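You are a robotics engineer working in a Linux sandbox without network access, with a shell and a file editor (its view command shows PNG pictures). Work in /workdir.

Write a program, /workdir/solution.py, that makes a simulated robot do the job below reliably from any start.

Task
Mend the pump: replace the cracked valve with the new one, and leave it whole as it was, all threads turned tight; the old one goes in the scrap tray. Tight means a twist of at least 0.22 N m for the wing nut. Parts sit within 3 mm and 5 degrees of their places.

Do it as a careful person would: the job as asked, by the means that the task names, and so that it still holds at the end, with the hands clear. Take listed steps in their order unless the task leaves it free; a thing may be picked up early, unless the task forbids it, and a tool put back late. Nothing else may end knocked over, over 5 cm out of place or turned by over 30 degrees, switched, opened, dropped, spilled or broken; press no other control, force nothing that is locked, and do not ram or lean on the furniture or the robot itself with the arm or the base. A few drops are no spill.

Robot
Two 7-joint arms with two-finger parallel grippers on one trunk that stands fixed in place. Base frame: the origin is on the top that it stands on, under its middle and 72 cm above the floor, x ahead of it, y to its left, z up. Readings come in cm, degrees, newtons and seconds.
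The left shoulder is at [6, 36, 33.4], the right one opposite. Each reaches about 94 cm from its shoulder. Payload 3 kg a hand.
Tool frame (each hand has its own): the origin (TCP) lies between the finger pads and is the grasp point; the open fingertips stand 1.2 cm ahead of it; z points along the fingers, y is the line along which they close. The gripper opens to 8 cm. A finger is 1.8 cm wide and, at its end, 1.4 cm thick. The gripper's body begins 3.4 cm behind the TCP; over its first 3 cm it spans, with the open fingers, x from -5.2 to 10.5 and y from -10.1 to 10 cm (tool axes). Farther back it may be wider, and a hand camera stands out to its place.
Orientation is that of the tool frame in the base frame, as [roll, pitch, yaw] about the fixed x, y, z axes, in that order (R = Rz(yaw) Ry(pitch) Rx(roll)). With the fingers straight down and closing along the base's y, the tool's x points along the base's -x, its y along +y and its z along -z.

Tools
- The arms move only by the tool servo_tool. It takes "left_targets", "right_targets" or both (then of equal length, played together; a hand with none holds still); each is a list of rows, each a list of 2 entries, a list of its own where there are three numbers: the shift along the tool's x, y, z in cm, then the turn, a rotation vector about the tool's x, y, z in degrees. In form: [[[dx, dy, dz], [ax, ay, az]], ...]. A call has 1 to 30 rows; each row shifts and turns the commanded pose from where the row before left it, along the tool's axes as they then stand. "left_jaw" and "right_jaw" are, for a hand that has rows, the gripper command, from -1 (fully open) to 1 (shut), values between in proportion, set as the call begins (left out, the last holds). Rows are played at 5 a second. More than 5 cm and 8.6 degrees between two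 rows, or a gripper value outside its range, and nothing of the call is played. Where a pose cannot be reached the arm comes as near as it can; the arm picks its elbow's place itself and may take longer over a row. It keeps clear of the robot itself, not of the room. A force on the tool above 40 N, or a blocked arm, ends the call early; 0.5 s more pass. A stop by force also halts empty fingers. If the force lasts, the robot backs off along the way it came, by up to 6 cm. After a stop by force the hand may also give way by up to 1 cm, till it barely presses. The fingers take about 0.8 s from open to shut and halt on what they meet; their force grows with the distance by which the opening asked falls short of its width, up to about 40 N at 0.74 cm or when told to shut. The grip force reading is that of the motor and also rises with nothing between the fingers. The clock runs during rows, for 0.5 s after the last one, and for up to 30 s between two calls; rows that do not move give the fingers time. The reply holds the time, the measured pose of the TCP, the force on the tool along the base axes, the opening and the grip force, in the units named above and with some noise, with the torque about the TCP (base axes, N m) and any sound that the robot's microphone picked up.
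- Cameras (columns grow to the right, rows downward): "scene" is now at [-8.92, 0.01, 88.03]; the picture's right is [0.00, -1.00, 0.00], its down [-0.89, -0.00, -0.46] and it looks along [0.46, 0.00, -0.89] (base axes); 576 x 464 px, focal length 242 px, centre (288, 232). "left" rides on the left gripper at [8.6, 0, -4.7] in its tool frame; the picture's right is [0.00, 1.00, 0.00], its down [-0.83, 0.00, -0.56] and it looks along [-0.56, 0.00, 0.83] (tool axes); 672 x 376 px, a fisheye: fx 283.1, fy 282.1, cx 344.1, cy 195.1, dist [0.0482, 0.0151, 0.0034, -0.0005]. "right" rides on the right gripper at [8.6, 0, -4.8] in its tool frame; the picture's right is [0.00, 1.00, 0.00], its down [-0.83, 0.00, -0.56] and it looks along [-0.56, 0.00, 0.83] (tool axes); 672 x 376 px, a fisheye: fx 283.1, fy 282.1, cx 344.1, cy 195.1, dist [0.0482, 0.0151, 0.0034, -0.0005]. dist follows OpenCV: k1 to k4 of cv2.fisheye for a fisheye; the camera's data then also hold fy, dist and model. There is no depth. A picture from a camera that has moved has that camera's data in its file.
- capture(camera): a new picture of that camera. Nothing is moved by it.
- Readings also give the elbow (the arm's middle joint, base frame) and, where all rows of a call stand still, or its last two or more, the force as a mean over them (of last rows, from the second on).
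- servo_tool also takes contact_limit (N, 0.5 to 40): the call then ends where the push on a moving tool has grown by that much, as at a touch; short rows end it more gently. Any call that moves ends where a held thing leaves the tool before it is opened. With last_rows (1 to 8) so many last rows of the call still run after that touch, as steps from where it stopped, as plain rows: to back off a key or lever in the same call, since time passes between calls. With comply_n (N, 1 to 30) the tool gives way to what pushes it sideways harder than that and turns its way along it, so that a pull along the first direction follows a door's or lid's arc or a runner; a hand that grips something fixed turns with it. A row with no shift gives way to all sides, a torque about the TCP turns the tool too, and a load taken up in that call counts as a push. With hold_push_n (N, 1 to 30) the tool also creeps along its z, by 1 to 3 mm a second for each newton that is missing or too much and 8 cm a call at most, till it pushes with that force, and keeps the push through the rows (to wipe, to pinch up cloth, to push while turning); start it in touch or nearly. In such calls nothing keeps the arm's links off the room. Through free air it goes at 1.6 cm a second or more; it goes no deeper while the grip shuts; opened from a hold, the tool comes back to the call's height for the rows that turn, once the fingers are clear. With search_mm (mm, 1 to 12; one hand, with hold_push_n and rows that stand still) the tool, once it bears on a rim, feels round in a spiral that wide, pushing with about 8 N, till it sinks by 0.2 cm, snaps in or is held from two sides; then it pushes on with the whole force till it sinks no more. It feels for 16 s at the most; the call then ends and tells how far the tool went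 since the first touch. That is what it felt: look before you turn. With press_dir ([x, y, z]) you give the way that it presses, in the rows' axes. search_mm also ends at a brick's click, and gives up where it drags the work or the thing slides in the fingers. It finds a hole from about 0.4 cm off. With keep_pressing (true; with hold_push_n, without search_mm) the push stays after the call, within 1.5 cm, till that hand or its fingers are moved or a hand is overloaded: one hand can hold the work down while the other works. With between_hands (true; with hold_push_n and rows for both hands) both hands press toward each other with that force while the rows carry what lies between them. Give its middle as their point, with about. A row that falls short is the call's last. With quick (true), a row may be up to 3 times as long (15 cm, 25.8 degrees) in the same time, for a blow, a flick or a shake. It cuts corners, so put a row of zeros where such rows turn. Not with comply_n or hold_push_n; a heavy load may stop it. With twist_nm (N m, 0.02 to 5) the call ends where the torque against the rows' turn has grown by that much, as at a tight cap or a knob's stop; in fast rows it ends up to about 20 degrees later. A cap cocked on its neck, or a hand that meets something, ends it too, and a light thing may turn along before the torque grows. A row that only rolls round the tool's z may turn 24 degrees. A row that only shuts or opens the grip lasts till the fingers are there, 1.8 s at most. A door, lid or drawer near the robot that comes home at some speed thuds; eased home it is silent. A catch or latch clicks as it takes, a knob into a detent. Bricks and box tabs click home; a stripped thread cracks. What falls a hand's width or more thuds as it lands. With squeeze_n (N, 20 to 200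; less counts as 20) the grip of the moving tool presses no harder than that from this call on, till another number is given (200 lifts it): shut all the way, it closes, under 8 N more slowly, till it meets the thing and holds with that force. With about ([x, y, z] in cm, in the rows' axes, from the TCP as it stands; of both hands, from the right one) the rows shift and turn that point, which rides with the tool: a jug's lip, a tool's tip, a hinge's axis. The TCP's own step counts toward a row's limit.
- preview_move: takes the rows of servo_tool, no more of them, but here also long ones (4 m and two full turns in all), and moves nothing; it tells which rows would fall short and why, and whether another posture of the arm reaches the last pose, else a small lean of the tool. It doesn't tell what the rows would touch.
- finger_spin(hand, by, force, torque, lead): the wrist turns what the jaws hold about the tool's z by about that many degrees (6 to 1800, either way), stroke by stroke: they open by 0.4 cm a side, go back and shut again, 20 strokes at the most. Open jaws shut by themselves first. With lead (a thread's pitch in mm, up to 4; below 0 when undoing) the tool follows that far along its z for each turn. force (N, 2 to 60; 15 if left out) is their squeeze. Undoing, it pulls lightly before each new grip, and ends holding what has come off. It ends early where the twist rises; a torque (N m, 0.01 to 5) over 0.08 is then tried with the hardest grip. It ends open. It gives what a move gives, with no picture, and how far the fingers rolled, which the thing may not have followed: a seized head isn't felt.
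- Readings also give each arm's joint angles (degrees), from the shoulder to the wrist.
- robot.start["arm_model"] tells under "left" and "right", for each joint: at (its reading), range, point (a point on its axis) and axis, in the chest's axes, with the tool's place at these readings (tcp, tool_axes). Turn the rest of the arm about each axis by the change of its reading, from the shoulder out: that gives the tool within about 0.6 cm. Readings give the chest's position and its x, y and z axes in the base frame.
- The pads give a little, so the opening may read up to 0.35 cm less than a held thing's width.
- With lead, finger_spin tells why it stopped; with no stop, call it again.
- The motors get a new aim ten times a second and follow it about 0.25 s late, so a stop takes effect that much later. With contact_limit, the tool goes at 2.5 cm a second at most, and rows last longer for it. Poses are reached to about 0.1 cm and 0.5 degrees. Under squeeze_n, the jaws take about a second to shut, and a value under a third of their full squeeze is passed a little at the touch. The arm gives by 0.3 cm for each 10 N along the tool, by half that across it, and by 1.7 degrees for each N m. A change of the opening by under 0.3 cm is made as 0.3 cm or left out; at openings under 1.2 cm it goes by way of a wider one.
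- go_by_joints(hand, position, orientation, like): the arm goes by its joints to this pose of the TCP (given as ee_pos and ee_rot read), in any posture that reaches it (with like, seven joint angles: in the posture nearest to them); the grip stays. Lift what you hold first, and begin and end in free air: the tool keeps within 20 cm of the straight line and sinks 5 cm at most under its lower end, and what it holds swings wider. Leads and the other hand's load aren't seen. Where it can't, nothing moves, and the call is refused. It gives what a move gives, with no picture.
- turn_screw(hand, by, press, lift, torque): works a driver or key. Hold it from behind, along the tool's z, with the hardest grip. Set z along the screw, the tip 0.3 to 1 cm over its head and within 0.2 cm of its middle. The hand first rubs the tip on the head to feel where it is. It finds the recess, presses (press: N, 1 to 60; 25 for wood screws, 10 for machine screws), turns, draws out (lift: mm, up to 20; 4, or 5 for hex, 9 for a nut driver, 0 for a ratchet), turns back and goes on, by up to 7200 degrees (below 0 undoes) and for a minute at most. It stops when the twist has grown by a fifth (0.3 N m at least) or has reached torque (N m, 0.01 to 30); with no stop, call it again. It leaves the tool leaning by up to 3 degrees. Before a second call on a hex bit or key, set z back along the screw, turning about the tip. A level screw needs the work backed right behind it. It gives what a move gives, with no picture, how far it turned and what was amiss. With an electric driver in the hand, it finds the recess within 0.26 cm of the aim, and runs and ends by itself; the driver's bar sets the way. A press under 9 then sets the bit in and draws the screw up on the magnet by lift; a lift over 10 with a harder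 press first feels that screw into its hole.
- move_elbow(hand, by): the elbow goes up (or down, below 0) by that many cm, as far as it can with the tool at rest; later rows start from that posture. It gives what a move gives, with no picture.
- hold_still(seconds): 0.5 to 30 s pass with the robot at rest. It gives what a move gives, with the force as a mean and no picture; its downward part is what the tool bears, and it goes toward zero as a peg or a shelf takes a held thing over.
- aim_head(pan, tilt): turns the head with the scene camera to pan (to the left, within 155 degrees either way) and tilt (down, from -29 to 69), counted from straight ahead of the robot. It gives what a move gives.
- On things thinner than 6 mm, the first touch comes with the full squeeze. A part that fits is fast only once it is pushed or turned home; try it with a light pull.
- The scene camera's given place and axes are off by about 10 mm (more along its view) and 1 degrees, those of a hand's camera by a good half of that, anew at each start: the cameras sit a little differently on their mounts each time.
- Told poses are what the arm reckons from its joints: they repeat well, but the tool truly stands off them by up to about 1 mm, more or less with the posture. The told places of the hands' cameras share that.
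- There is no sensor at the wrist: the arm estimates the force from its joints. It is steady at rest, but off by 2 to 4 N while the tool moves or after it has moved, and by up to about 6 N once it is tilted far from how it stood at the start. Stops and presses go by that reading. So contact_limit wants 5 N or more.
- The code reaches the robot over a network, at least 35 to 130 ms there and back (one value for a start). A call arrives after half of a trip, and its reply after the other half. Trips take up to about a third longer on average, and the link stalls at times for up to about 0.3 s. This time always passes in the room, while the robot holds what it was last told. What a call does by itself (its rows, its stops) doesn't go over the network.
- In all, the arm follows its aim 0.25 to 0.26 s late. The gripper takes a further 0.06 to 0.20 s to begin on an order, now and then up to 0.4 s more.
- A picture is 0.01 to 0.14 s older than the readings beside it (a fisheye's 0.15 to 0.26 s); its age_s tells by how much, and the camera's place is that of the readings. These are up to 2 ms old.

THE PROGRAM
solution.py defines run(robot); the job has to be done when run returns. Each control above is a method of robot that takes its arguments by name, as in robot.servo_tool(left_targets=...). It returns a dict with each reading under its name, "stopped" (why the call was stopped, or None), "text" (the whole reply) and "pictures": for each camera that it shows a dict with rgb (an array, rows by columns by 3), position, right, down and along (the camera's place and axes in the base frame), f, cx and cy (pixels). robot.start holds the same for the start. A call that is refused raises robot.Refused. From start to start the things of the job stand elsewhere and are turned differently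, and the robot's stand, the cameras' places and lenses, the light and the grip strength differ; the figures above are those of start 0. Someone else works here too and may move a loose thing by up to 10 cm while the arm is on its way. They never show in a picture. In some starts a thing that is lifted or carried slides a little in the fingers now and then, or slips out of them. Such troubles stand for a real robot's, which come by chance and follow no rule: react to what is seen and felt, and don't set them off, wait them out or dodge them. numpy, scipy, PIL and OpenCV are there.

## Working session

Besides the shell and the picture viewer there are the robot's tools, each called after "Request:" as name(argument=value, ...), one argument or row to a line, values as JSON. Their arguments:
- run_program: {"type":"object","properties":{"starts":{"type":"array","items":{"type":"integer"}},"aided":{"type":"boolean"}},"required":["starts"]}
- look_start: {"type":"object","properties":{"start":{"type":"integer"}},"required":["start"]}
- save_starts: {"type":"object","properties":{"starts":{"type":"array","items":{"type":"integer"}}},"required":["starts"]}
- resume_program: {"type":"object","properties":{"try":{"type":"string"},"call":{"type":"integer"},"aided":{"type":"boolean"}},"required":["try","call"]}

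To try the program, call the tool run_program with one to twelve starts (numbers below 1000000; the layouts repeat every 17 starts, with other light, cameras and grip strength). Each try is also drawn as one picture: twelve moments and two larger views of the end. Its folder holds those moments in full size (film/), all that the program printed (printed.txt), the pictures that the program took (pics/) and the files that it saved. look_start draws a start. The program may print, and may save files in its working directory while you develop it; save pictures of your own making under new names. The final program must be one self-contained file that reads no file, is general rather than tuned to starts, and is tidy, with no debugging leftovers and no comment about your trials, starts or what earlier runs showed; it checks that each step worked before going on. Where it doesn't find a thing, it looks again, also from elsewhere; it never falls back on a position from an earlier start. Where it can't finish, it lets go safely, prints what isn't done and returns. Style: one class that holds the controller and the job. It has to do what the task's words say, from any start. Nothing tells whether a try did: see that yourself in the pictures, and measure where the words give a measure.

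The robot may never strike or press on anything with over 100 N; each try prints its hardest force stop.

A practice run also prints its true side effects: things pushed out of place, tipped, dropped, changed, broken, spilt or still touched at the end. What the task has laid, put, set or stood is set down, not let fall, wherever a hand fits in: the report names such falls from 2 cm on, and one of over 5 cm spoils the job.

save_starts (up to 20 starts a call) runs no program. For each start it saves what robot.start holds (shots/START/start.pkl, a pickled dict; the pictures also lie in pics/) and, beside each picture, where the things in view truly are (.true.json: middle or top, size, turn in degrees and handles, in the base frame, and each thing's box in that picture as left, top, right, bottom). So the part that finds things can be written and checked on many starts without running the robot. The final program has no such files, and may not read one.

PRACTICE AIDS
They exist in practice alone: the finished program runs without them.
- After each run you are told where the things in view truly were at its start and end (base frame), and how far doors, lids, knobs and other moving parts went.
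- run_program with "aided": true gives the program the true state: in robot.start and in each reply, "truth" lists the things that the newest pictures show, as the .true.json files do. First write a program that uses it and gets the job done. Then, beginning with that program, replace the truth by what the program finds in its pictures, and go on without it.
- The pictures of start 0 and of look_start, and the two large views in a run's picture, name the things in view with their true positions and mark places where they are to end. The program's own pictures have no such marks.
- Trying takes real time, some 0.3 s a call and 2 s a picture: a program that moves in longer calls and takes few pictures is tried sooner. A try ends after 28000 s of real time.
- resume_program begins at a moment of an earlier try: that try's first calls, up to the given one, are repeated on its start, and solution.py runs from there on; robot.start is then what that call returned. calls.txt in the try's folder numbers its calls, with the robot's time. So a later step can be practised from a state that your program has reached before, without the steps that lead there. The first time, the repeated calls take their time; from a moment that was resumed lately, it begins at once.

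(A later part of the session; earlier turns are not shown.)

```bash
cd /workdir; sed -n 1,450p src/d_job.py
```

```text
# -------------------------------------------------------------------------------------------- job

# seat: its pose in the pump; entry, clear: how far above that it first touches, and is free to travel;
# height, yaws, pitches: where and how the hand takes it; opening, width: of the jaws before and on it;
# aside: where the arm would like to put it meanwhile
Part = namedtuple('Part', 'seat entry clear height yaws pitches opening width aside')
VALVE = Part(pose(z=5.0), 0.85, 17.0, 2.35, range(0, 360, 6), (0,), 3.8, 2.5, (36, -10))
NUT = Part(None, 0.75, 4.0, 1.5, (0, 180, 15, 165, 195, 345), (0, -10, -20), 3.2, 1.6, (34, 0))
PARTS = {
    'plunger': Part(pose(z=9.9), 10.0, 12.5, 14.9, (0, 180), (0, -12, 12), 4.5, 1.75, (38, -42)),
    'near nut': NUT._replace(seat=pose(-ROD_X, 0, 19.62)),
    'far nut': NUT._replace(seat=pose(ROD_X, 0, 19.62)),
    'barrel': Part(pose(z=5.4), 2.35, 17.0, 12.9, (42, 138, 222, 318), (0,), 8.0, 6.1, (40, -20)),
    'old valve': VALVE,
    'new valve': VALVE,
}
# rests: the tilts, and the spins about its own axis, with which a fallen part can lie;
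# height, opening, width: where it is then taken across its axis, and with what jaws
Fallen = namedtuple('Fallen', 'rests height opening width')
FALLEN = {
    'plunger': Fallen([(85, spin) for spin in (0, 30, -30, 60, -60)], 7.0, 3.0, 0.6),
    'nut': Fallen([(90, 21), (90, -21), (114, 0), (180, 0)], 1.7, 5.5, 3.6),
    'barrel': Fallen([(70, 129), (70, -129), (87, 15), (87, -15), (67, 90), (67, -90), (180, 0)], 8.7, 8.0, 5.0),
    'valve': Fallen([(131, 0), (180, 0)], 0.2, 7.0, 4.9),
}
NUTS = ('near nut', 'far nut')
TALL = ('plunger', 'barrel', 'foot', 'leaflet')
MODELS.update({name: MODELS['nut'] for name in NUTS})
YOKE_TOP, NUT_TURNS = 18.9, 6.03
FLOORS = {'foot': ((9.46, 5.46), 1.74), 'tray': ((5.6, 4.6), 0.4)}  # half sizes and heights
# how far a fit may shift and turn a thing from where it is expected
ON_TABLE, LYING = (1, 1, 0.01, 0.1, 0.1, 5), (1, 1, 0.1, 4, 4, 5)
IN_SEAT, IN_HAND = (0.1, 0.1, 0.05, 0.3, 0.3, 3), (0.02, 0.05, 0.2, 1.5, 1.5, 2)
LEAST_SCORE, LEAST_SHARE, LEAST_ROOM = 0.2, 0.45, -0.3
FEET = ((6, -36), (-2, -36), (6, 36), (-2, 36))
TRIES = 5


def kind(name):
    return name.split()[-1]


@lru_cache
def grips_for(name, pitches=None, rolls=(0,)):
    """The poses of the tool in a part's frame from which it can be taken, and what each one's lean costs."""
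    part = PARTS[name]
    ways = [(yaw, pitch, roll) for pitch in pitches or part.pitches for roll in rolls for yaw in part.yaws]
    return [hand_at((0, 0, part.height), *way) for way in ways], [0.06 * np.hypot(*way[1:]) for way in ways]


class PumpMender:
    """Moves the robot, keeps track of where things are, and does the job step by step."""

    def __init__(self, robot):
        self.robot = robot
        self.state = dict(robot.start)
        self.hand, self.other_hand = 'right', 'left'
        self.limits = np.array(robot.start['arm_model']['right']['range'])
        self.mounts = {'scene': np.eye(4), 'right': np.eye(4)}  # how each camera sits off its told place
        self.table_tints = {}
        self.skins = {name: np.concatenate([skin(part.corners, 0.7) for part in model])
                      for name, model in MODELS.items()}
        self.skins['tray'] = self.skins['tray'][(np.abs(self.skins['tray'][:, :2]) > (5.5, 4.5)).any(1)]
        self.places = {}  # the pose of each thing that is known to rest somewhere
        self.released = {}  # where each part left the fingers, till it has been seen again
        self.upset = set()  # the parts that may have fallen over
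        self.fitted = ['foot', 'old valve', 'barrel', *NUTS, 'plunger']
        self.seat_grips = {'nut': grips_for('far nut')[0][:2]}  # the grips with which parts go into the pump
        self.held = None
        self.grip = None  # the tool's pose in the frame of what it holds
        self.held_width = 0.0
        self.bare = None  # spots on the table with nothing near them
        self.wall = np.inf  # how far ahead the table ends
        self.trail = [self.tool]  # the way by which the hand came

    # ------------------------------------------------------------------------------------- moving

    @property
    def tool(self):
        frame = pose(*self.state[f'{self.hand}_ee_pos'])
        frame[:3, :3] = Rotation.from_euler('xyz', self.state[f'{self.hand}_ee_rot'], degrees=True).as_matrix()
        return sided(self.hand, frame)

    @property
    def joints(self):
        return np.array(self.state[f'{self.hand}_joint angles'], float)

    @property
    def other_joints(self):
        return np.array(self.state[f'{self.other_hand}_joint angles'], float)

    @property
    def width(self):
        return self.state[f'{self.hand}_grip_width']

    def call(self, control, **arguments):
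        """Uses one of the robot's controls; gives the reason if it was stopped, and notices a lost load."""
        reply = getattr(self.robot, control)(**arguments)
        self.state.update(reply)
        stopped = reply.get('stopped')
        if self.held and (self.width < self.held_width / 2 or 'left the tool' in str(stopped)):
            self.upset.add(self.held)
            raise RuntimeError(f'the {self.release()} slipped out of the fingers')
        return stopped

    def release(self):
        """Notes that the held part is no longer held; gives its name."""
        name, self.held = self.held, None
        self.released[name] = self.tool @ inv(self.grip)
        return name

    def rows(self, poses):
        return [twist(sided(self.hand, inv(before) @ after)).reshape(2, 3).tolist()
                for before, after in zip([self.tool, *poses], poses)]

    def play(self, poses, opening=None, **options):
        """Takes the tool through the poses, and the jaws to an opening; gives the reason if it was stopped."""
        rows, stopped = self.rows(poses), None
        if opening is not None:
            options[f'{self.hand}_jaw'] = 1 - opening / 4
        while rows and not stopped:
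            stopped = self.call('servo_tool', **{f'{self.hand}_targets': rows[:30]}, **options)
            rows = rows[30:]
        return stopped

    def move(self, target, step=4.0, **options):
        """A straight move that has to arrive."""
        self.travel(straight(self.tool, target, step), **options)

    def travel(self, poses, **options):
        stopped = self.play(poses, **options)
        distance, angle = apart(self.tool, poses[-1])
        if stopped or distance > 1.0 or angle > 4.0:
            raise RuntimeError(f'the hand did not get where it should ({stopped or "out of reach"})')

    def settle(self, target, within=0.15):
        """Comes to a pose in free air, till the fingertips or the foot of their load are so near their place."""
        foot = inv(self.grip) if self.held else np.eye(4)
        for _ in range(8):
            miss = (self.tool @ foot - target @ foot)[:3, 3]
            if np.linalg.norm(miss * (1, 1, 0.3)) < within and apart(self.tool, target)[1] < 4 * within + 0.4:
                return
            self.move(target, 2.0)

    def rise(self, height):
        self.move(up(self.tool, height), 2.0)

    def set_jaws(self, opening):
        if abs(opening - self.width) > 0.2:
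            self.play([self.tool], opening)

    def go_by_joints(self, hand, frame, joints):
        frame = sided(hand, frame)
        angles = Rotation.from_matrix(frame[:3, :3]).as_euler('xyz', degrees=True)
        if self.call('go_by_joints', hand=hand, position=frame[:3, 3].tolist(), orientation=angles.tolist(),
                     like=[float(angle) for angle in joints]):
            raise RuntimeError(f'the {hand} arm was stopped')

    def raise_elbow(self):
        """Brings the elbow back over the line from shoulder to wrist, bit by bit, with the tool at rest."""
        tool = self.tool[None]
        goal = follow(np.array([rough_posture(self.tool)]), tool, self.limits, 25)[0][0]
        goal[6] = self.joints[6] + wrap(goal[6] - self.joints[6])
        for steps_left in range(round(np.abs(goal - self.joints).max() / 15), 0, -1):
            joints, there = follow(self.joints[None] + (goal - self.joints) / steps_left, tool, self.limits, 8)
            if not there[0] or self.room(joints, self.width, ())[0] < 0.5:
                return
            self.go_by_joints(self.hand, tool[0], joints[0])

    def park_left_arm(self):
        """Raises the left arm and turns its slim side to the pump."""
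        joints = (-bearing(self.seat('far nut')[:3, 3] - LEFT_SHOULDER) - 10, -35, 0, 55, 0, 60, 0)
        self.go_by_joints('left', link_frames(joints)[8], joints)

    def change_hands(self):
        """Draws the working arm aside and lets the other one take over. The left arm is the mirror image of
        the right one, so while it works, all poses are kept mirrored."""
        self.reach([[hand_at((36, -26, z), yaw)] for z in (42, 48) for yaw in range(0, 360, 45)], [0] * 16, self.width)
        self.hand, self.other_hand = self.other_hand, self.hand
        for poses in (self.places, self.released):
            poses.update({name: sided('left', frame) @ pose(rz=180) for name, frame in poses.items()})
        self.bare = self.bare * (1, -1, 1)
        self.trail = [self.tool]
        if self.hand == 'right':
            self.park_left_arm()

    # ----------------------------------------------------------------------------------- planning

    def surface(self, without=()):
        return cKDTree(np.concatenate([apply(frame, self.skins[name]) for name, frame in self.places.items()
                                       if name not in without] + [np.full((1, 3), 1e3)]))

    def room(self, joints, opening, touching):
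        """The room that each posture has to spare; an elbow that swings far out counts as a lack of it.
        The fingers and their load may touch the things so named."""
        def to_points(tree, centres, radii):
            return (tree.query(centres, distance_upper_bound=11)[0] - radii).min(-1)

        def to_balls(mine, centres, radii):
            own = balls[:, mine]
            squares = ((own ** 2).sum(-1)[..., None] + (centres ** 2).sum(-1)[..., None, :]
                       - 2 * own @ np.swapaxes(centres, -1, -2))
            return (np.sqrt(squares.clip(0)) - BALL_RADIUS[mine, None] - radii).min((1, 2))

        frames = link_frames(joints)
        balls = ball_centres(frames)
        outer, inner = BALL_LINK >= 3, BALL_LINK <= 2
        tips = np.array([(0, side * (opening / 2 + y), z) for side in (-1, 1) for y, z in ((0.7, 0.3), (1.3, -1.7))])
        load = apply(frames[:, 8], apply(inv(self.grip), self.skins[self.held][::12]) if self.held else tips)
        other = ball_centres(MIRROR @ link_frames(self.other_joints))
        return np.min([to_points(self.surface(), balls[:, outer], BALL_RADIUS[outer] + 0.4),
                       to_points(self.surface(touching), apply(frames[:, 8], tips), 1.1),
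                       to_points(self.surface(touching), load, 0.8),
                       to_points(MAST_SURFACE, load, 0.8),
                       load[..., 2].min(1) + (4 if 'table' in touching else -1),
                       to_points(MAST_SURFACE, balls[:, outer], BALL_RADIUS[outer] - 0.3),
                       (balls[:, outer, 2] - BALL_RADIUS[outer]).min(1),
                       self.wall - np.c_[balls[..., 0] + BALL_RADIUS, load[..., 0]].max(1),
                       (75 - np.abs(joints[:, 2])) / 10,
                       to_balls(outer, other, BALL_RADIUS + 1.8),
                       to_balls(BALL_LINK >= 5, balls[:, inner], BALL_RADIUS[inner] + 1.8)], 0).clip(max=4)

    def rehearse(self, joints, routes, opening, touching=(), first_rounds=4):
        """The room at each pose of each route, from these postures on; below 0 where it is out of reach."""
        postures, reached = [], []
        for index in range(max(map(len, routes))):
            targets = np.array([route[min(index, len(route) - 1)] for route in routes])
            joints, there = follow(joints, targets, self.limits, 4 if index else first_rounds)
            postures.append(joints)
            reached.append(there)
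        postures, reached = np.stack(postures, 1), np.stack(reached, 1)
        rooms = np.full(reached.shape, -9.0)
        whole = np.flatnonzero(reached.all(1))
        for some in np.array_split(whole, whole.size * reached.shape[1] // 400 + 1) if whole.size else ():
            rooms[some] = self.room(postures[some].reshape(-1, 7), opening, touching).reshape(len(some), -1)
        return rooms

    def in_reach(self, poses):
        """Asks the robot whether it can play these poses."""
        some = poses[::-(len(poses) // 30 + 1)][::-1]
        return 'fall short' not in self.robot.preview_move(**{f'{self.hand}_targets': self.rows(some)})['text']

    def way_to(self, target, room_there):
        """The roomiest short way to a pose, or None; it may be as narrow as its ends are.
        If there is none from here, the hand first goes part of the way back by which it came."""
        least = min(0.1, room_there, self.room(self.joints[None], self.width, ())[0]) - 0.1
        back = straight(self.tool, self.trail[-1]) + self.trail[:len(self.trail) // 3:-1]
        for lead in ([self.tool], back):
            turn = wrap(heading(target) - heading(lead[-1]))
            ends = lead[-1][2, 3], target[2, 3]
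            ways = [lead + swing_over(lead[-1], target, turn, height, bulge)
                    for turn in (turn, turn - np.copysign(360, turn)) if abs(turn) < 330
                    for height in (min(ends), *np.arange(max(ends), 52, 7)) for bulge in (0, 12)]
            rooms = self.rehearse(np.tile(self.joints, (len(ways), 1)), ways, self.width)
            costs = [((4 - room[:len(way)]) ** 2).sum() + len(way) for room, way in zip(rooms, ways)]
            for index in [index for index in np.argsort(costs) if rooms[index].min() >= least][:4]:
                if self.in_reach(ways[index]):
                    return ways[index]
        return None

    def rooms_along(self, routes, opening, touching):
        """The least room along each route, for an arm that begins it with the elbow up."""
        joints = np.array([rough_posture(route[0]) for route in routes])
        return self.rehearse(joints, routes, opening, touching, 25).min(1)

    def approach(self, routes, costs, opening, touching=()):
        """Takes the hand to the first pose of the best route that is clear all along; gives its index, or None."""
        def room_from_here(route):
            return self.rehearse(self.joints[None], [route], opening, touching).min()

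        rooms = self.rooms_along(routes, opening, touching)
        costs = np.add(costs, [wrist_strain(route[0]) for route in routes])
        for index in np.argsort(costs - rooms.clip(max=2.5) - 30 * rooms.clip(max=0.3))[:12]:
            way = rooms[index] >= LEAST_ROOM and self.way_to(routes[index][0], rooms[index])
            if not way:
                continue
            self.trail = [self.tool]
            self.travel(way, opening=None if self.held else opening)
            self.trail = way
            if abs(self.joints[2]) > 25 or room_from_here(routes[index]) < min(rooms[index], 1.2) - 0.2:
                self.raise_elbow()
            if room_from_here(routes[index]) >= LEAST_ROOM and self.in_reach(routes[index]):
                return index
        return None

    def reach(self, routes, costs, opening, touching=()):
        """Like approach, where the job cannot go on otherwise."""
        index = self.approach(routes, costs, opening, touching)
        if index is None:
            raise RuntimeError('the arm has no clear way there')
        return index

    # ------------------------------------------------------------------------------------- seeing

    def look(self, camera='right'):
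        """A new picture, with what of the robot may be in it."""
        if camera == 'right':
            self.call('hold_still', seconds=0.5)
        self.call('capture', camera=camera)
        lens = self.state['pictures'][camera]
        told = pose(*lens['position'])
        told[:3, :3] = Rotation.from_matrix(np.transpose([lens['right'], lens['down'], lens['along']])).as_matrix()
        last = 5 if camera == 'right' else 8
        robot = [*MAST, *(apply(self.tool @ pose(rz=side) @ pose(y=self.width / 2), part.corners)
                          for side in (0, 180) for part in MODELS['finger'])]
        for frames in (link_frames(self.joints), MIRROR @ link_frames(self.other_joints)):
            robot += [centre + radius * BALL_CORNERS
                      for centre, radius, link in zip(ball_centres(frames), BALL_RADIUS, BALL_LINK) if 0 < link <= last]
        image = cv2.GaussianBlur(lens['rgb'].astype(np.float32), (0, 0), 0.6)
        view = self.screened(View(lens, told @ self.mounts[camera], image, None, robot, None))
        if camera not in self.table_tints:
            cells, seen = in_sight(view, lattice((20, 28, 0), 1) + (22, -10, 0))
            self.table_tints[camera] = np.median(tints(image[cells][seen]), 0)
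        return view._replace(colours=colour_chances(image, self.table_tints[camera], 25 if camera == 'right' else 7))

    def screened(self, view, without=(), before=None):
        """The view with the robot and the known things marked as hiding what is behind them:
        all but those named, and only what is nearer than the pose before, if that is given."""
        things = dict(self.places, **({self.held: self.tool @ inv(self.grip)} if self.held else {}))
        clouds = view.robot + [apply(frame, part.corners) for name, frame in things.items() if name not in without
                               for part in MODELS[name]]
        eye = view.camera[:3, 3]
        limit = np.inf if before is None else np.linalg.norm(before[:3, 3] - eye)
        near = [cloud for cloud in clouds if np.linalg.norm(cloud.mean(0) - eye) < limit]
        return view._replace(hidden=shadow_mask(view.lens, view.camera, near))

    def pump_model(self):
        return [part for name in self.fitted if name in TALL
                for part in placed(MODELS[name], PARTS[name].seat if name in PARTS else np.eye(4))]

    def seat(self, name):
        return self.places['foot'] @ PARTS[name].seat

    def place_pump(self, frame):
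        """Notes where the pump is, and with it the parts that are in it."""
        change = frame @ inv(self.places['foot']) if 'foot' in self.places else None
        for name in self.fitted:
            seat = PARTS[name].seat if name in PARTS else np.eye(4)
            self.places[name] = frame @ seat if change is None else change @ self.places[name]

    def sight_pump(self, view):
        """Corrects the pump's place for the posture that the arm has now."""
        foot = self.places['foot']
        frame, _, share = fit(self.pump_model(), foot, [self.screened(view, self.fitted, foot)],
                              (0.05, 0.05, 0.001, 0.01, 0.01, 0.1), reaches=(4, 3, 2, 2))
        if share > LEAST_SHARE:
            self.place_pump(frame)

    def sight_load(self, view):
        """Checks how the held part sits in the fingers, and searches for it there if it has slid."""
        view = self.screened(view, [self.held, *self.places], self.tool @ inv(self.grip))
        view = view._replace(camera=inv(self.tool) @ view.camera)
        model = placed(MODELS[self.held], inv(self.grip))
        change, _, share = fit(model, np.eye(4), [view], IN_HAND)
        if share < 0.7:
            guesses = [pose(ry=pitch, rz=yaw) for pitch in (0, -7, 7, -14, 14) for yaw in (0, -15, 15)]
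            slid = locate(model, guesses, (0.4, 0, 1.6), 0.2, np.diag((4, 7, 12)), view, IN_HAND, 4)
            change = slid.frame if slid.share > max(share + 0.12, LEAST_SHARE) else change
        self.grip = self.grip @ inv(change)

    def sight_seat(self, name, view):
        """Looks whether a part is on its seat in the pump, and notes its pose if so."""
        self.sight_pump(view)
        seat = self.seat(name)
        view = self.screened(view, [name, *self.fitted], seat)
        heights, yaws, turn = (0,), (0,), 0 if kind(name) == 'valve' else 3
        if name in NUTS:
            known = bearing((inv(seat) @ self.places.get(name, seat))[:3, 0])
            heights, yaws, turn = (0, YOKE_TOP - seat[2, 3]), known + np.arange(-90, 90, 10), 10
        found = max((locate(MODELS[name], [up(seat, height) @ pose(rz=yaw) for yaw in yaws], (0.15, 0.15, 0), 0.15,
                            [(0, 0, turn)], view, IN_SEAT) for height in heights), key=merit)
        if found.score > LEAST_SCORE and found.share > LEAST_SHARE:
            self.places[name] = found.frame
            return True
        return False

    def resting(self, name, turn, spot):
        """The pose of a thing that is turned so, with its middle over a spot and its lowest point on it."""
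        points = apply(turn, self.skins[name])
        return pose(*np.subtract(spot, (*points.mean(0)[:2], points[:, 2].min()))) @ turn

    def floor(self, point):
        """The height of what is under a point: the pump's board, the tray's floor or the table."""
        under = [height for name, (size, height) in FLOORS.items()
                 if name in self.places and (np.abs(apply(inv(self.places[name]), point)[:2]) < size).all()]
        return max(under, default=0.0)

    def seek(self, name, view, spot, spans):
        """The best fit of a thing that rests near a spot in any way that it can; its frame is at its middle."""
        middle = pose(*self.skins[name].mean(0))
        yaws = {'barrel': range(0, 360, 12), 'leaflet': range(30, 151, 8)}.get(name, range(0, 180, 12))
        rests = [[pose(rz=yaw) for yaw in ((0,) if kind(name) == 'valve' else yaws)]]
        rests += [[pose(rz=yaw) @ pose(rx=tilt) @ pose(rz=spin) for yaw in range(0, 360, 15)]
                  for tilt, spin in (FALLEN[kind(name)].rests if name in self.upset else ())]
        model, step = placed(MODELS[name], inv(middle)), {'leaflet': 1.5, 'nut': 0.3}.get(kind(name), 0.5)
        return max((locate(model, [self.resting(name, turn, spot) @ middle for turn in turns], spans, step,
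                           [(0, 0, 12)], view, LYING if name in self.upset else ON_TABLE, 6 if turns is rests[0] else 3)
                    for turns in rests), key=merit)

    def sight(self, name, view, last=None, span=0.0):
        """Looks for a thing on the table, anywhere or within a span of its last pose, and notes its pose if found."""
        middle = self.skins[name].mean(0)
        spot = apply(last, middle) if span else np.array((28.0, 25 if name == 'leaflet' else -5, 0))
        level = self.floor(spot) if span and name in PARTS else 0.0
        view = self.screened(view, [name, *(FLOORS if name in self.upset else ['tray'])],
                             last if 0 < span < 5 else None)
        found = self.seek(name, view, (*spot[:2], level), (span, span, 0) if span else (33, 45, 0))
        ray = view.camera[:3, 3] - found.frame[:3, 3]
        for height in [height for _, height in FLOORS.values()] + [0.0] if name in PARTS else ():
            spot = found.frame[:3, 3] + ray * (height - level) / ray[2]
            if self.floor(spot) == height:
                found = found if height == level else self.seek(name, view, (*spot[:2], height), (1, 1, 0))
                level = height
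                break
        frame = found.frame @ pose(*-middle)
        around = apply(frame, self.skins[name])
        around = around[around[:, 2] < around[:, 2].min() + 0.3] * (1, 1, 0)
        cells, seen = in_sight(view, around + 3 * unit(around - found.frame[:3, 3] * (1, 1, 0)))
        on_table = span or level or (view.colours['table'][cells][seen] > 0.5).sum() > 0.4 * seen.sum()
        at_feet = min(np.linalg.norm(frame[:2, 3] - foot) for foot in FEET) < 9
        least_score, least_share = (0.38, 0.6) if name == 'tray' and not span else (LEAST_SCORE, LEAST_SHARE)
        if at_feet or not on_table or found.score < least_score or found.share < least_share:
            return False
        if tilt_of(frame) < 15:
            self.upset.discard(name)
            frame = pose(*frame[:2, 3], level, rz=bearing(frame[:3, 0]))
            if name == 'new valve':
                frame = frame @ pose(rz=flap_turn(view, frame))
            elif span and name != 'barrel':
                turn = bearing(last[:3, 0]) - bearing(frame[:3, 0])
                frame = frame @ pose(rz=turn if name == 'old valve' else 180 * round(turn / 180))
        self.places[name] = frame
        return True

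    def outlooks(self, last):
        """Views of the table: from the hand round a pose, if one is given, then from the head and from farther off."""
        near = [] if last is None else [(*last[:2, 3], 22, heading(self.tool) + turn) for turn in (0, 120, -120)]
        wide = [(22, -13, 32, 170), (24, 9, 32, 120), (38, -12, 32, 0), (29, -33, 32, 260), (37, 16, 32, 50)]
        if last is None:
            yield self.look('scene')
        for x, y, z, yaw in near + wide:
            spots = [[hand_at((x, y, z + higher), yaw + turn) @ pose(x=8)] for higher in (0, 6, 12) for turn in (0, -25, 25)]
            if self.approach(spots, 0.5 * np.arange(9), self.width) is not None:
                yield self.look()
                yield self.look('scene')

    def find(self, name, last=None):
        """Looks for a thing from here if it was here last, and then all over the table."""
        if last is not None:
```

```bash
cd /workdir; sed -n 451,902p src/d_job.py
```

```text
            view, has_fallen = self.look(), name in self.upset and name in self.released
            if not has_fallen and self.sight(name, view, last, 2):
                return
            self.upset.update({name} & set(PARTS))
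            if self.sight(name, view, last, 13):
                return
        if not any(self.sight(name, view) for view in self.outlooks(last)):
            raise RuntimeError(f'cannot find the {name}')

    def trace(self, name):
        """Finds a part that has left the fingers: in its seat if it was over that, else on the table."""
        last, seat = self.released[name], self.seat(name)
        if level_gap(last, seat) < 2.5:
            for _ in range(3):
                if level_gap(self.tool, seat) < 3 and self.sight_seat(name, self.look()):
                    self.fitted.append(name)
                    self.upset.discard(name)
                    break
                turns = np.arange(0, 360, 20)
                self.reach([[hand_at(seat[:3, 3] + (0, 0, PARTS[name].height + 4), heading(self.tool) + turn)]
                            for turn in turns], 0.05 * np.abs(np.abs(wrap(turns)) - 50), PARTS[name].opening)
            else:
                self.upset.add(name)
        if name not in self.fitted:
            self.find(name, last)
        del self.released[name]

    # ---------------------------------------------------------------------------------- surveying

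    def find_pump(self):
        """Finds the pump roughly with the head's camera; gives that view."""
        pan, tilt = self.state['head pan, tilt']
        for aim in (None, (0, 65), (30, 60), (-30, 60)):
            if aim:
                self.call('aim_head', pan=aim[0], tilt=aim[1])
            view = self.look('scene')
            view = view._replace(hidden=shadow_mask(view.lens, view.camera, view.robot[len(MAST):]))
            frame, score, _ = locate(self.pump_model(), [pose(20, 0, rz=yaw) for yaw in range(0, 360, 10)],
                                     (26, 36, 0), 1.0, [(0, 0, 10)], view, ON_TABLE)
            if score > 0.3:
                self.place_pump(frame)
                return view
        raise RuntimeError('cannot find the pump')

    def calibrate(self):
        """Looks at the pump from several sides, and so learns its exact place and how the hand's camera sits."""
        model, views, sights = self.pump_model(), [], []
        for yaw in (70, 160, 115, 90, 180):
            above = self.places['foot'][:3, 3]
            self.reach([[hand_at(above + (0, 0, 34), yaw + turn) @ pose(x=back)]
                        for back in (4, 8, 12) for turn in (0, -15, 15)], 0.5 * np.arange(9), 8.0)
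            view = self.screened(self.look(), self.fitted, self.places['foot'])
            guesses = [self.places['foot'] @ pose(rz=turn) for turn in (-8, -4, 0, 4, 8)]
            frame, score, share = locate(model, guesses, (6, 6, 2.4), 0.6, [(0, 0, 4)], view, (1, 1, 1, 1, 1, 2))
            if score > 0.3 and share > 0.6:
                views.append(view)
                sights.append(frame)
                self.place_pump(pose(*frame[:2, 3], rz=bearing(frame[:3, 0])))
            if len(views) == 3:
                break
        else:
            raise RuntimeError('cannot see the pump well enough')

        def misfit(guess):
            corners, pump = block((-6, 6), (-3, 3), (2, 20)), pose(*guess[:2], rz=guess[2])
            return np.concatenate([guess[3:], *(6 * (apply(view.camera @ pose(*guess[3:]) @ inv(view.camera) @ frame, corners)
                                                    - apply(pump, corners)).ravel() for view, frame in zip(views, sights))])

        best = least_squares(misfit, np.r_[twist(self.places['foot'])[[0, 1, 5]], np.zeros(6)], loss='soft_l1').x
        views = [view._replace(camera=view.camera @ pose(*best[3:])) for view in views]
        frame, change, share = fit(model, pose(*best[:2], rz=best[2]), views, (1, 1, 0.001, 0.01, 0.01, 2), (0.5,) * 6)
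        if share < 0.6:
            raise RuntimeError('the views of the pump do not agree')
        self.mounts['right'] = self.mounts['right'] @ pose(*best[3:]) @ pose(*change)
        self.place_pump(frame)

    def find_table(self, view):
        """Notes where the table is bare, and where it ends at the wall."""
        spots = lattice((40, 40, 0), 1) + (50, -15, 0)
        cells, seen = in_sight(self.screened(view), spots)
        top = seen & (cv2.blur(view.colours['table'], (5, 5))[cells] > 0.2)
        self.bare = spots[cKDTree(spots[~top]).query(spots)[0] > 6]
        if not len(self.bare):
            raise RuntimeError('cannot see a free place on the table')
        self.wall = np.median([self.bare[self.bare[:, 1] == y, 0].max() for y in set(self.bare[:, 1])]) + 6

    def survey(self):
        view = self.find_pump()
        self.find_table(view)
        rough = self.places['foot']
        self.park_left_arm()
        self.calibrate()
        exact = self.places['foot']
        seen, true = (unit(apply(inv(view.camera) @ frame, (0, 0, 12))) for frame in (rough, exact))
        turn = pose(0, 0, 0, *np.degrees(np.cross(seen, true)))
        self.mounts['scene'] = self.mounts['scene'] @ turn
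        view = view._replace(camera=view.camera @ turn)
        for name in ('leaflet', 'new valve', 'tray'):
            if not self.sight(name, view):
                self.find(name)
        self.find_table(view)

    # ----------------------------------------------------------------------------------- handling

    def holds(self, name, place):
        """The poses of the hand that can take a part which rests like this, the best first, and their costs."""
        if tilt_of(place) < 15:
            wanted = self.seat_grips.get(kind(name), [])
            grips, costs = grips_for(name, (0, -20, 20, -30, 30, 40, 50), (0, -10, 10))
            return place @ np.array(wanted + grips), [0] * len(wanted) + [4 + cost for cost in costs]
        toward = bearing(place[:3, 2] if tilt_of(place) < 165 else place[:3, 1])
        ways = [(180, -27), (0, 40), (180, -18), (0, 30), (180, -9), (0, 15), (180, 0), (0, 0)]
        waist = apply(place, (0, 0, FALLEN[kind(name)].height))
        hands = [hand_at(waist, toward + turn, pitch) @ pose(z=-0.4) for turn, pitch in ways]
        costs = [0.5 * index + (6 if name in TALL and not turn else 0) for index, (turn, _) in enumerate(ways)]
        for turn, pitch in () if name in TALL else product(range(0, 360, 15), (0, -20, 20, 40)):
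            hands.append(hand_at(apply(place, self.skins[name].mean(0)), toward + turn, pitch))
            costs.append(8 + 0.06 * abs(pitch) + 0.05 * abs(wrap(turn, 90)))
        tips, lowest = block((-0.95, 0.95), (0,), (1.25,)), self.floor(waist) + 0.25
        return [up(hand, max(lowest - apply(hand, tips)[:, 2].min(), 0)) for hand in hands], costs

    def take(self, name, goal, jaws):
        """Comes down on a part, shuts the fingers on it and makes sure that they hold it."""
        self.settle(up(goal, self.tool[2, 3] - goal[2, 3]))
        self.move(up(goal, min(3.0, self.tool[2, 3] - goal[2, 3])), 2.0)
        self.move(goal, 1.0, contact_limit=12)
        self.play([self.tool], opening=0)
        if self.width < 0.2 or abs(self.width - jaws.width) > (3 if name in self.upset else 0.5):
            self.set_jaws(jaws.opening)
            self.upset.update({name} - set(self.fitted))
            raise RuntimeError(f'the fingers missed the {name}')
        off_centre = (inv(self.tool) @ goal)[1, 3]
        return inv(self.places[name]) @ self.tool @ pose(y=off_centre)

    def hold(self, name, grip):
        self.held, self.grip, self.held_width = name, grip, self.width
        del self.places[name]

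    def let_go(self, way):
        """Opens the fingers and draws the hand back."""
        self.release()
        self.set_jaws(min(self.width + 1.8, 8.0))
        self.move(self.tool @ pose(z=-way), 2.0)

    def pick(self, name):
        """Takes a part off the table, wherever it is by now. If the right hand has no way to it even after
        a second look, the left one takes it where it was last seen."""
        stuck = 0
        for _ in range(TRIES):
            if stuck == 2:
                self.change_hands()
            jaws = FALLEN[kind(name)] if name in self.upset else PARTS[name]
            hands, costs = self.holds(name, self.places[name])
            index = self.approach([descent(hand, 6.0) for hand in hands], costs, jaws.opening, [name, 'table'])
            stuck += index is None
            if self.hand == 'right':
                self.find(name, self.places[name])
            elif index is None:
                break
            again = self.holds(name, self.places[name])[0]
            if index is not None and len(again) == len(hands) and close(again[index], up(self.tool, -6.0), 1.0, 10):
                self.hold(name, self.take(name, again[index], jaws))
                self.rise(3.0)
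                return
        raise RuntimeError(f'the hand cannot get at the {name}')

    def set_down(self, target):
        """Lowers the held part onto a pose that it is over, till it touches."""
        if self.hand == 'right':
            self.sight_load(self.look())
        if tilt_of(target) > 5:
            self.upset.add(self.held)
        self.move(up(target @ self.grip, 1.0), 1.0, contact_limit=15)
        self.play(straight(self.tool, up(target @ self.grip, -0.05), 0.25), contact_limit=6)
        self.let_go(6.0)

    def routes_down(self, targets, height):
        """For each pose of the held part, the hand's way down to it and back out."""
        return [descent(target @ self.grip, height) + [target @ self.grip @ pose(z=-6)] for target in targets]

    def put_aside(self):
        """Stands the held part on bare table, away from the rest, and turned so that it can well be taken again.
        Where the hand would have to lean too far for that, the part is left as upright as may be."""
        name, spots = self.held, self.bare
        costs = 0.1 * np.linalg.norm(spots[:, :2] - PARTS[name].aside, axis=1)
        costs += 2 * ((31 if name in TALL else 36) - np.linalg.norm(spots - SHOULDER, axis=1)).clip(0)
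        costs += 2 * (spots[:, 0] + 15 - self.wall).clip(0)
        for other, place in self.places.items():
            wanted = 22 if name in TALL or other in TALL else 12 if other == 'tray' else 8
            costs = costs + (wanted - np.linalg.norm(spots[:, :2] - place[:2, 3], axis=1)).clip(0)
        best = np.argsort(costs)[:200:12]
        lean = unit(np.cross(self.grip[:3, 2], (0, 0, -1))) * (180 - tilt_of(self.grip))
        parts = (0,) if np.linalg.norm(lean) < 15 else (0, 1) if name in TALL else np.linspace(0, 1, 9)
        targets, totals = [], []
        for yaw, part in product(range(0, 360, 20), parts):
            turn = pose(rz=yaw) @ pose(0, 0, 0, *part * lean)
            again = self.holds(name, self.resting(name, turn, spots[best[0]]))[0][0]
            targets += [self.resting(name, turn, spots[index]) for index in best]
            totals += list(costs[best] + 0.15 * tilt_of(turn) + wrist_strain(again)
                           + 0.005 * abs(wrap(heading(turn @ self.grip) - heading(self.tool))))
        self.set_down(targets[self.reach(self.routes_down(targets, 4.0), totals, self.width, ['table'])])

    def scrap(self):
        """Lays the held valve in the tray, leaning the hand where the arm is cramped."""
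        ways = list(product(((0, 0), (2, 1), (2, -1), (-2, 1), (-2, -1)), range(0, 360, 15), (0, 15, 30, 40, -15, -30)))
        costs = [0.06 * abs(pitch) + 0.2 * np.hypot(*spot) for spot, _, pitch in ways]
        for _ in range(TRIES):
            tray = self.places['tray']
            targets = [self.resting(self.held, hand_at((0, 0, 0), yaw, pitch) @ inv(self.grip),
                                    apply(tray, (*spot, FLOORS['tray'][1]))) for spot, yaw, pitch in ways]
            index = self.reach(self.routes_down(targets, 8.0), costs, self.width + 1.3, ['table'])
            self.find('tray', tray)
            if level_gap(tray, self.places['tray']) < 1.5 and close(self.tool, targets[index] @ self.grip, 9, 5):
                self.set_down(pose(*(self.places['tray'] - tray)[:3, 3] / 2) @ targets[index])
                return
        raise RuntimeError('the tray is never where it was seen')

    def pull_out(self, name):
        """Takes a part by its grip and draws it straight up out of the pump."""
        part = PARTS[name]
        grips, costs = grips_for(name)
        index = self.reach([descent(self.places[name] @ grip, part.clear) for grip in grips], costs, part.opening,
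                           self.fitted)
        if name in NUTS:
            self.check_nut(name)
        else:
            self.sight_pump(self.look())
        self.seat_grips.setdefault(kind(name), [grips[index]])
        self.hold(name, self.take(name, self.places[name] @ grips[index], part))
        self.fitted.remove(name)
        top = up(self.tool, part.clear)
        if self.play(straight(self.tool, up(self.tool, part.entry + 0.3), 0.4), contact_limit=8 if name in NUTS else 25):
            self.let_go(4.0)
        else:
            self.move(top, 2.0)

    def insert(self):
        """Lowers the held part into its seat in the pump; with a grip that does not allow that, puts it aside."""
        name, part = self.held, PARTS[self.held]
        ways = list(product(range(0, 360, 5), (72, 48))) if name in NUTS else [(0, 0)]
        seats = [self.seat(name) @ pose(rz=yaw) for yaw, _ in ways]
        routes = [descent(seat @ self.grip, part.clear) + stroke(seat, self.grip, turn, 24)[1:]
                  for seat, (_, turn) in zip(seats, ways)]
        costs = [0.003 * abs(wrap(heading(route[0]) - heading(self.tool))) - 0.1 * turn
                 for route, (_, turn) in zip(routes, ways)]
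        index = self.approach(routes, costs, part.opening, self.fitted) if tilt_of(self.grip) > 163 else None
        if index is None:
            self.put_aside()
            return

        def goal(height=0.0):
            return up(self.seat(name) @ pose(rz=ways[index][0]) @ self.grip, height)

        def height_left():
            view = self.look()
            self.sight_load(view)
            self.sight_pump(view)
            return self.tool[2, 3] - goal()[2, 3]

        legs = [(part.entry + 0.5, -0.1, 0.25)] if part.entry < 5 else [(part.entry + 0.5, 1.0, 0.5), (0.5, -0.1, 0.25)]
        self.settle(goal(height_left()))
        for _ in range(TRIES):
            self.move(goal(part.entry + 1.0), 2.0)
            for top, bottom, step in legs:
                height_left()
                self.settle(goal(top), 0.05)
                if self.play(straight(self.tool, goal(bottom), step), contact_limit=7):
                    break
            if self.tool[2, 3] - goal()[2, 3] > 0.25:
                self.play([self.tool], hold_push_n=8, search_mm=3, press_dir=(-self.tool[2, :3]).tolist())
            if height_left() < 0.3:
                self.let_go(part.clear)
                return
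            self.rise(goal(part.entry + 1.0)[2, 3] - self.tool[2, 3])
        raise RuntimeError(f'the {name} does not go into its place')

    # --------------------------------------------------------------------------------------- nuts

    def check_nut(self, name):
        """Measures a nut from where the hand is; gives its pose."""
        if not self.sight_seat(name, self.look()):
            raise RuntimeError(f'cannot see the {name}')
        return self.places[name]

    def dip(self, name):
        """Lowers the shut fingertips between a nut's wings. Gives the hand's pose that would put them on its axis,
        and the point of their orbit at which they are."""
        axis = pose(*self.seat(name)[:2, 3], 21.0)
        ways = list(product(range(0, 360, 5), (0, -10, -20)))
        leans = [np.radians(pitch) for _, pitch in ways]
        hands = [hand_at((0, 0, 0), bearing(self.places['foot'][:3, 0]) + yaw, pitch)
                 @ pose(z=(0.7 + 0.9 * np.sin(lean)) / np.cos(lean) - 1.2) for (yaw, pitch), lean in zip(ways, leans)]
        routes = [[up(axis @ hand, 4), *orbit(axis @ hand, np.arange(0.125, 1, 0.25))] for hand in hands]
        costs = [0.08 * abs(pitch) + (wrap(yaw, 90) / 20) ** 2 + 0.002 * abs(wrap(heading(hand) - heading(self.tool)))
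                 for (yaw, pitch), hand in zip(ways, hands)]
        hand = hands[self.reach(routes, costs, NUT.opening, self.fitted)]
        nut = self.check_nut(name)
        hand = pose(*nut[:2, 3], 21.0) @ hand
        start = wrap(bearing(nut[:3, 0]) + 90 - heading(hand), 180) / 360
        spot = orbit(hand, [start])[0]
        self.set_jaws(0)
        self.settle(up(spot, self.tool[2, 3] - spot[2, 3]))
        self.move(spot, 1.0, contact_limit=10)
        return hand, start

    def crank(self, hand, start, end, rows_per_turn, **options):
        """Takes the fingertips round the hub, so that they push a wing ahead of them."""
        return self.play(orbit(hand, np.linspace(start, end, int(abs(end - start) * rows_per_turn) + 2)[1:]), **options)

    def leave_nut(self, name):
        """Eases off the nut, rises and looks at it; gives its height."""
        push = np.array(self.state['right_contact_force']) * (1, 1, 0)
        self.play([pose(*0.03 * push) @ self.tool] + straight(self.tool, up(self.tool, 4.0), 2.0))
        self.set_jaws(NUT.opening)
        return self.check_nut(name)[2, 3]

    def unscrew(self, name):
        """Turns a nut off its thread, and leaves its wings in line with the hand."""
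        hand, start = self.dip(name)
        end = round(start + NUT_TURNS + 1.1) - 0.12
        stopped = self.crank(hand, start, start + 0.35, 40) or self.crank(hand, start + 0.35, end, 15)
        if self.leave_nut(name) < YOKE_TOP + 0.35 or stopped:
            raise RuntimeError(f'the {name} does not come loose')

    def run_down(self, name, turns, force=10):
        """Turns a nut on by so many turns, or till it resists with that force; says whether it did resist."""
        hand, start = self.dip(name)
        stopped = self.crank(hand, start, start - turns - 0.15, 20 if force < 20 else 60, contact_limit=force)
        if self.leave_nut(name) > YOKE_TOP + 0.35:
            raise RuntimeError(f'the {name} is not down on the yoke')
        return bool(stopped)

    def tighten(self, name, torque):
        """Grips a nut by its hub and turns it on, stroke by stroke, till it resists with this torque.
        Where the hand has no room to turn, the fingertips push the wing instead."""
        ways = list(product((0, 180, -20, 160), (0, -10), (96, 72, 48, 24)))
        grips = [hand_at((0, 0, NUT.height), yaw, pitch) for yaw, pitch, _ in ways]
        costs = [0.05 * abs(pitch) - 0.04 * (turn - wrap(yaw, 180)) + 0.05 * abs(wrap(yaw, 180)) for yaw, pitch, turn in ways]
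        for _ in range(TRIES):
            nut = self.places[name]
            routes = [[up(nut @ grip, 4), *stroke(nut, grip, turn, 24)] for grip, (*_, turn) in zip(grips, ways)]
            index = self.approach(routes, costs, NUT.opening, self.fitted)
            if index is None:
                if self.run_down(name, 0.5, force=28):
                    return
                continue
            if not close(self.check_nut(name), nut, 1.0, 8):
                continue
            self.take(name, self.places[name] @ grips[index], NUT)
            for _ in range(ways[index][2] // 6):
                stopped = self.play([nudged(self.tool, np.array([0, 0, 0, 0, 0, -6]))] * 3)
                tight = self.state['right_ft_torque'][2] > torque
                if tight or stopped:
                    break
            self.set_jaws(NUT.opening)
            self.rise(4.0)
            if self.check_nut(name)[2, 3] < YOKE_TOP + 0.35 and tight:
                return
        raise RuntimeError(f'the {name} does not get tight')

    # -------------------------------------------------------------------------------------- steps

    def stands_aside(self, name):
        return name not in self.upset and level_gap(self.places[name], self.places['foot']) > 18

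    def lies_in_tray(self, name):
        middle = apply(inv(self.places['tray']) @ self.places[name], self.skins[name].mean(0))
        return (np.abs(middle[:2]) < (4.2, 3.2)).all()

    def sits_in_pump(self, name):
        return name in self.fitted and (name in NUTS or close(self.places[name], self.seat(name), 0.4, 5))

    def bring(self, name, arrived, deliver):
        """Fetches a part, from the pump or from the table, and delivers it, till it is seen to have arrived."""
        for _ in range(TRIES):
            if self.hand == 'left':
                if self.held:
                    self.put_aside()
                self.change_hands()
            if name in self.released:
                self.trace(name)
            if name in self.places and arrived(name):
                return
            if name in self.fitted:
                if name in NUTS:
                    self.unscrew(name)
                self.pull_out(name)
            elif not self.held:
                self.pick(name)
            if self.held and self.hand == 'right':
                deliver()
        raise RuntimeError(f'the {name} does not stay where it is put')

    def withdraw(self):
        self.rise(8.0)

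    def steps(self):
        def take_out(name):
            return f'take out the {name}', partial(self.bring, name, self.stands_aside, self.put_aside)

        def put_in(name):
            return f'put in the {name}', partial(self.bring, name, self.sits_in_pump, self.insert)

        def tighten(name, torque):
            return f'tighten the {name}', partial(self.tighten, name, torque)

        return [('find the things', self.survey),
                take_out('plunger'), take_out('near nut'), take_out('far nut'), take_out('barrel'),
                ('scrap the old valve', partial(self.bring, 'old valve', self.lies_in_tray, self.scrap)),
                put_in('new valve'), put_in('barrel'),
                put_in('far nut'), ('run the far nut down', partial(self.run_down, 'far nut', NUT_TURNS)),
                put_in('near nut'), ('run the near nut down', partial(self.run_down, 'near nut', NUT_TURNS + 2)),
                tighten('near nut', 0.4), tighten('far nut', 0.55), tighten('near nut', 0.55),
                put_in('plunger'), ('clear the hand', self.withdraw)]

    def back_off(self):
        """After a trouble: opens fingers that carry nothing, and goes back up to where the hand came from."""
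        if not self.held and self.width > 0.5 and self.state[f'{self.hand}_finger_force'] > 10:
            self.set_jaws(min(self.width + 1.5, 8.0))
        self.play(straight(self.tool, up(self.tool, max(self.trail[-1][2, 3] - self.tool[2, 3], 0)), 2.0))
        self.raise_elbow()

    def attempt(self, what, step):
        """Tries a step several times; says whether it worked."""
        for again in range(TRIES):
            try:
                if again:
                    self.back_off()
                step()
                return True
            except (RuntimeError, self.robot.Refused) as trouble:
                print(f'Trying to {what}: {trouble}')
        return False

    def give_up(self):
        """Sets down what the hand holds and draws the hand away."""
        self.back_off()
        if self.held:
            self.put_aside()
        self.withdraw()

    def run(self):
        steps = self.steps()
        while steps and self.attempt(*steps[0]):
            steps.pop(0)
        if steps:
            self.attempt('let go', self.give_up)
        print('Not done: ' + ', '.join(what for what, _ in steps) if steps else 'The pump is mended.')


def run(robot):
    PumpMender(robot).run()
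```

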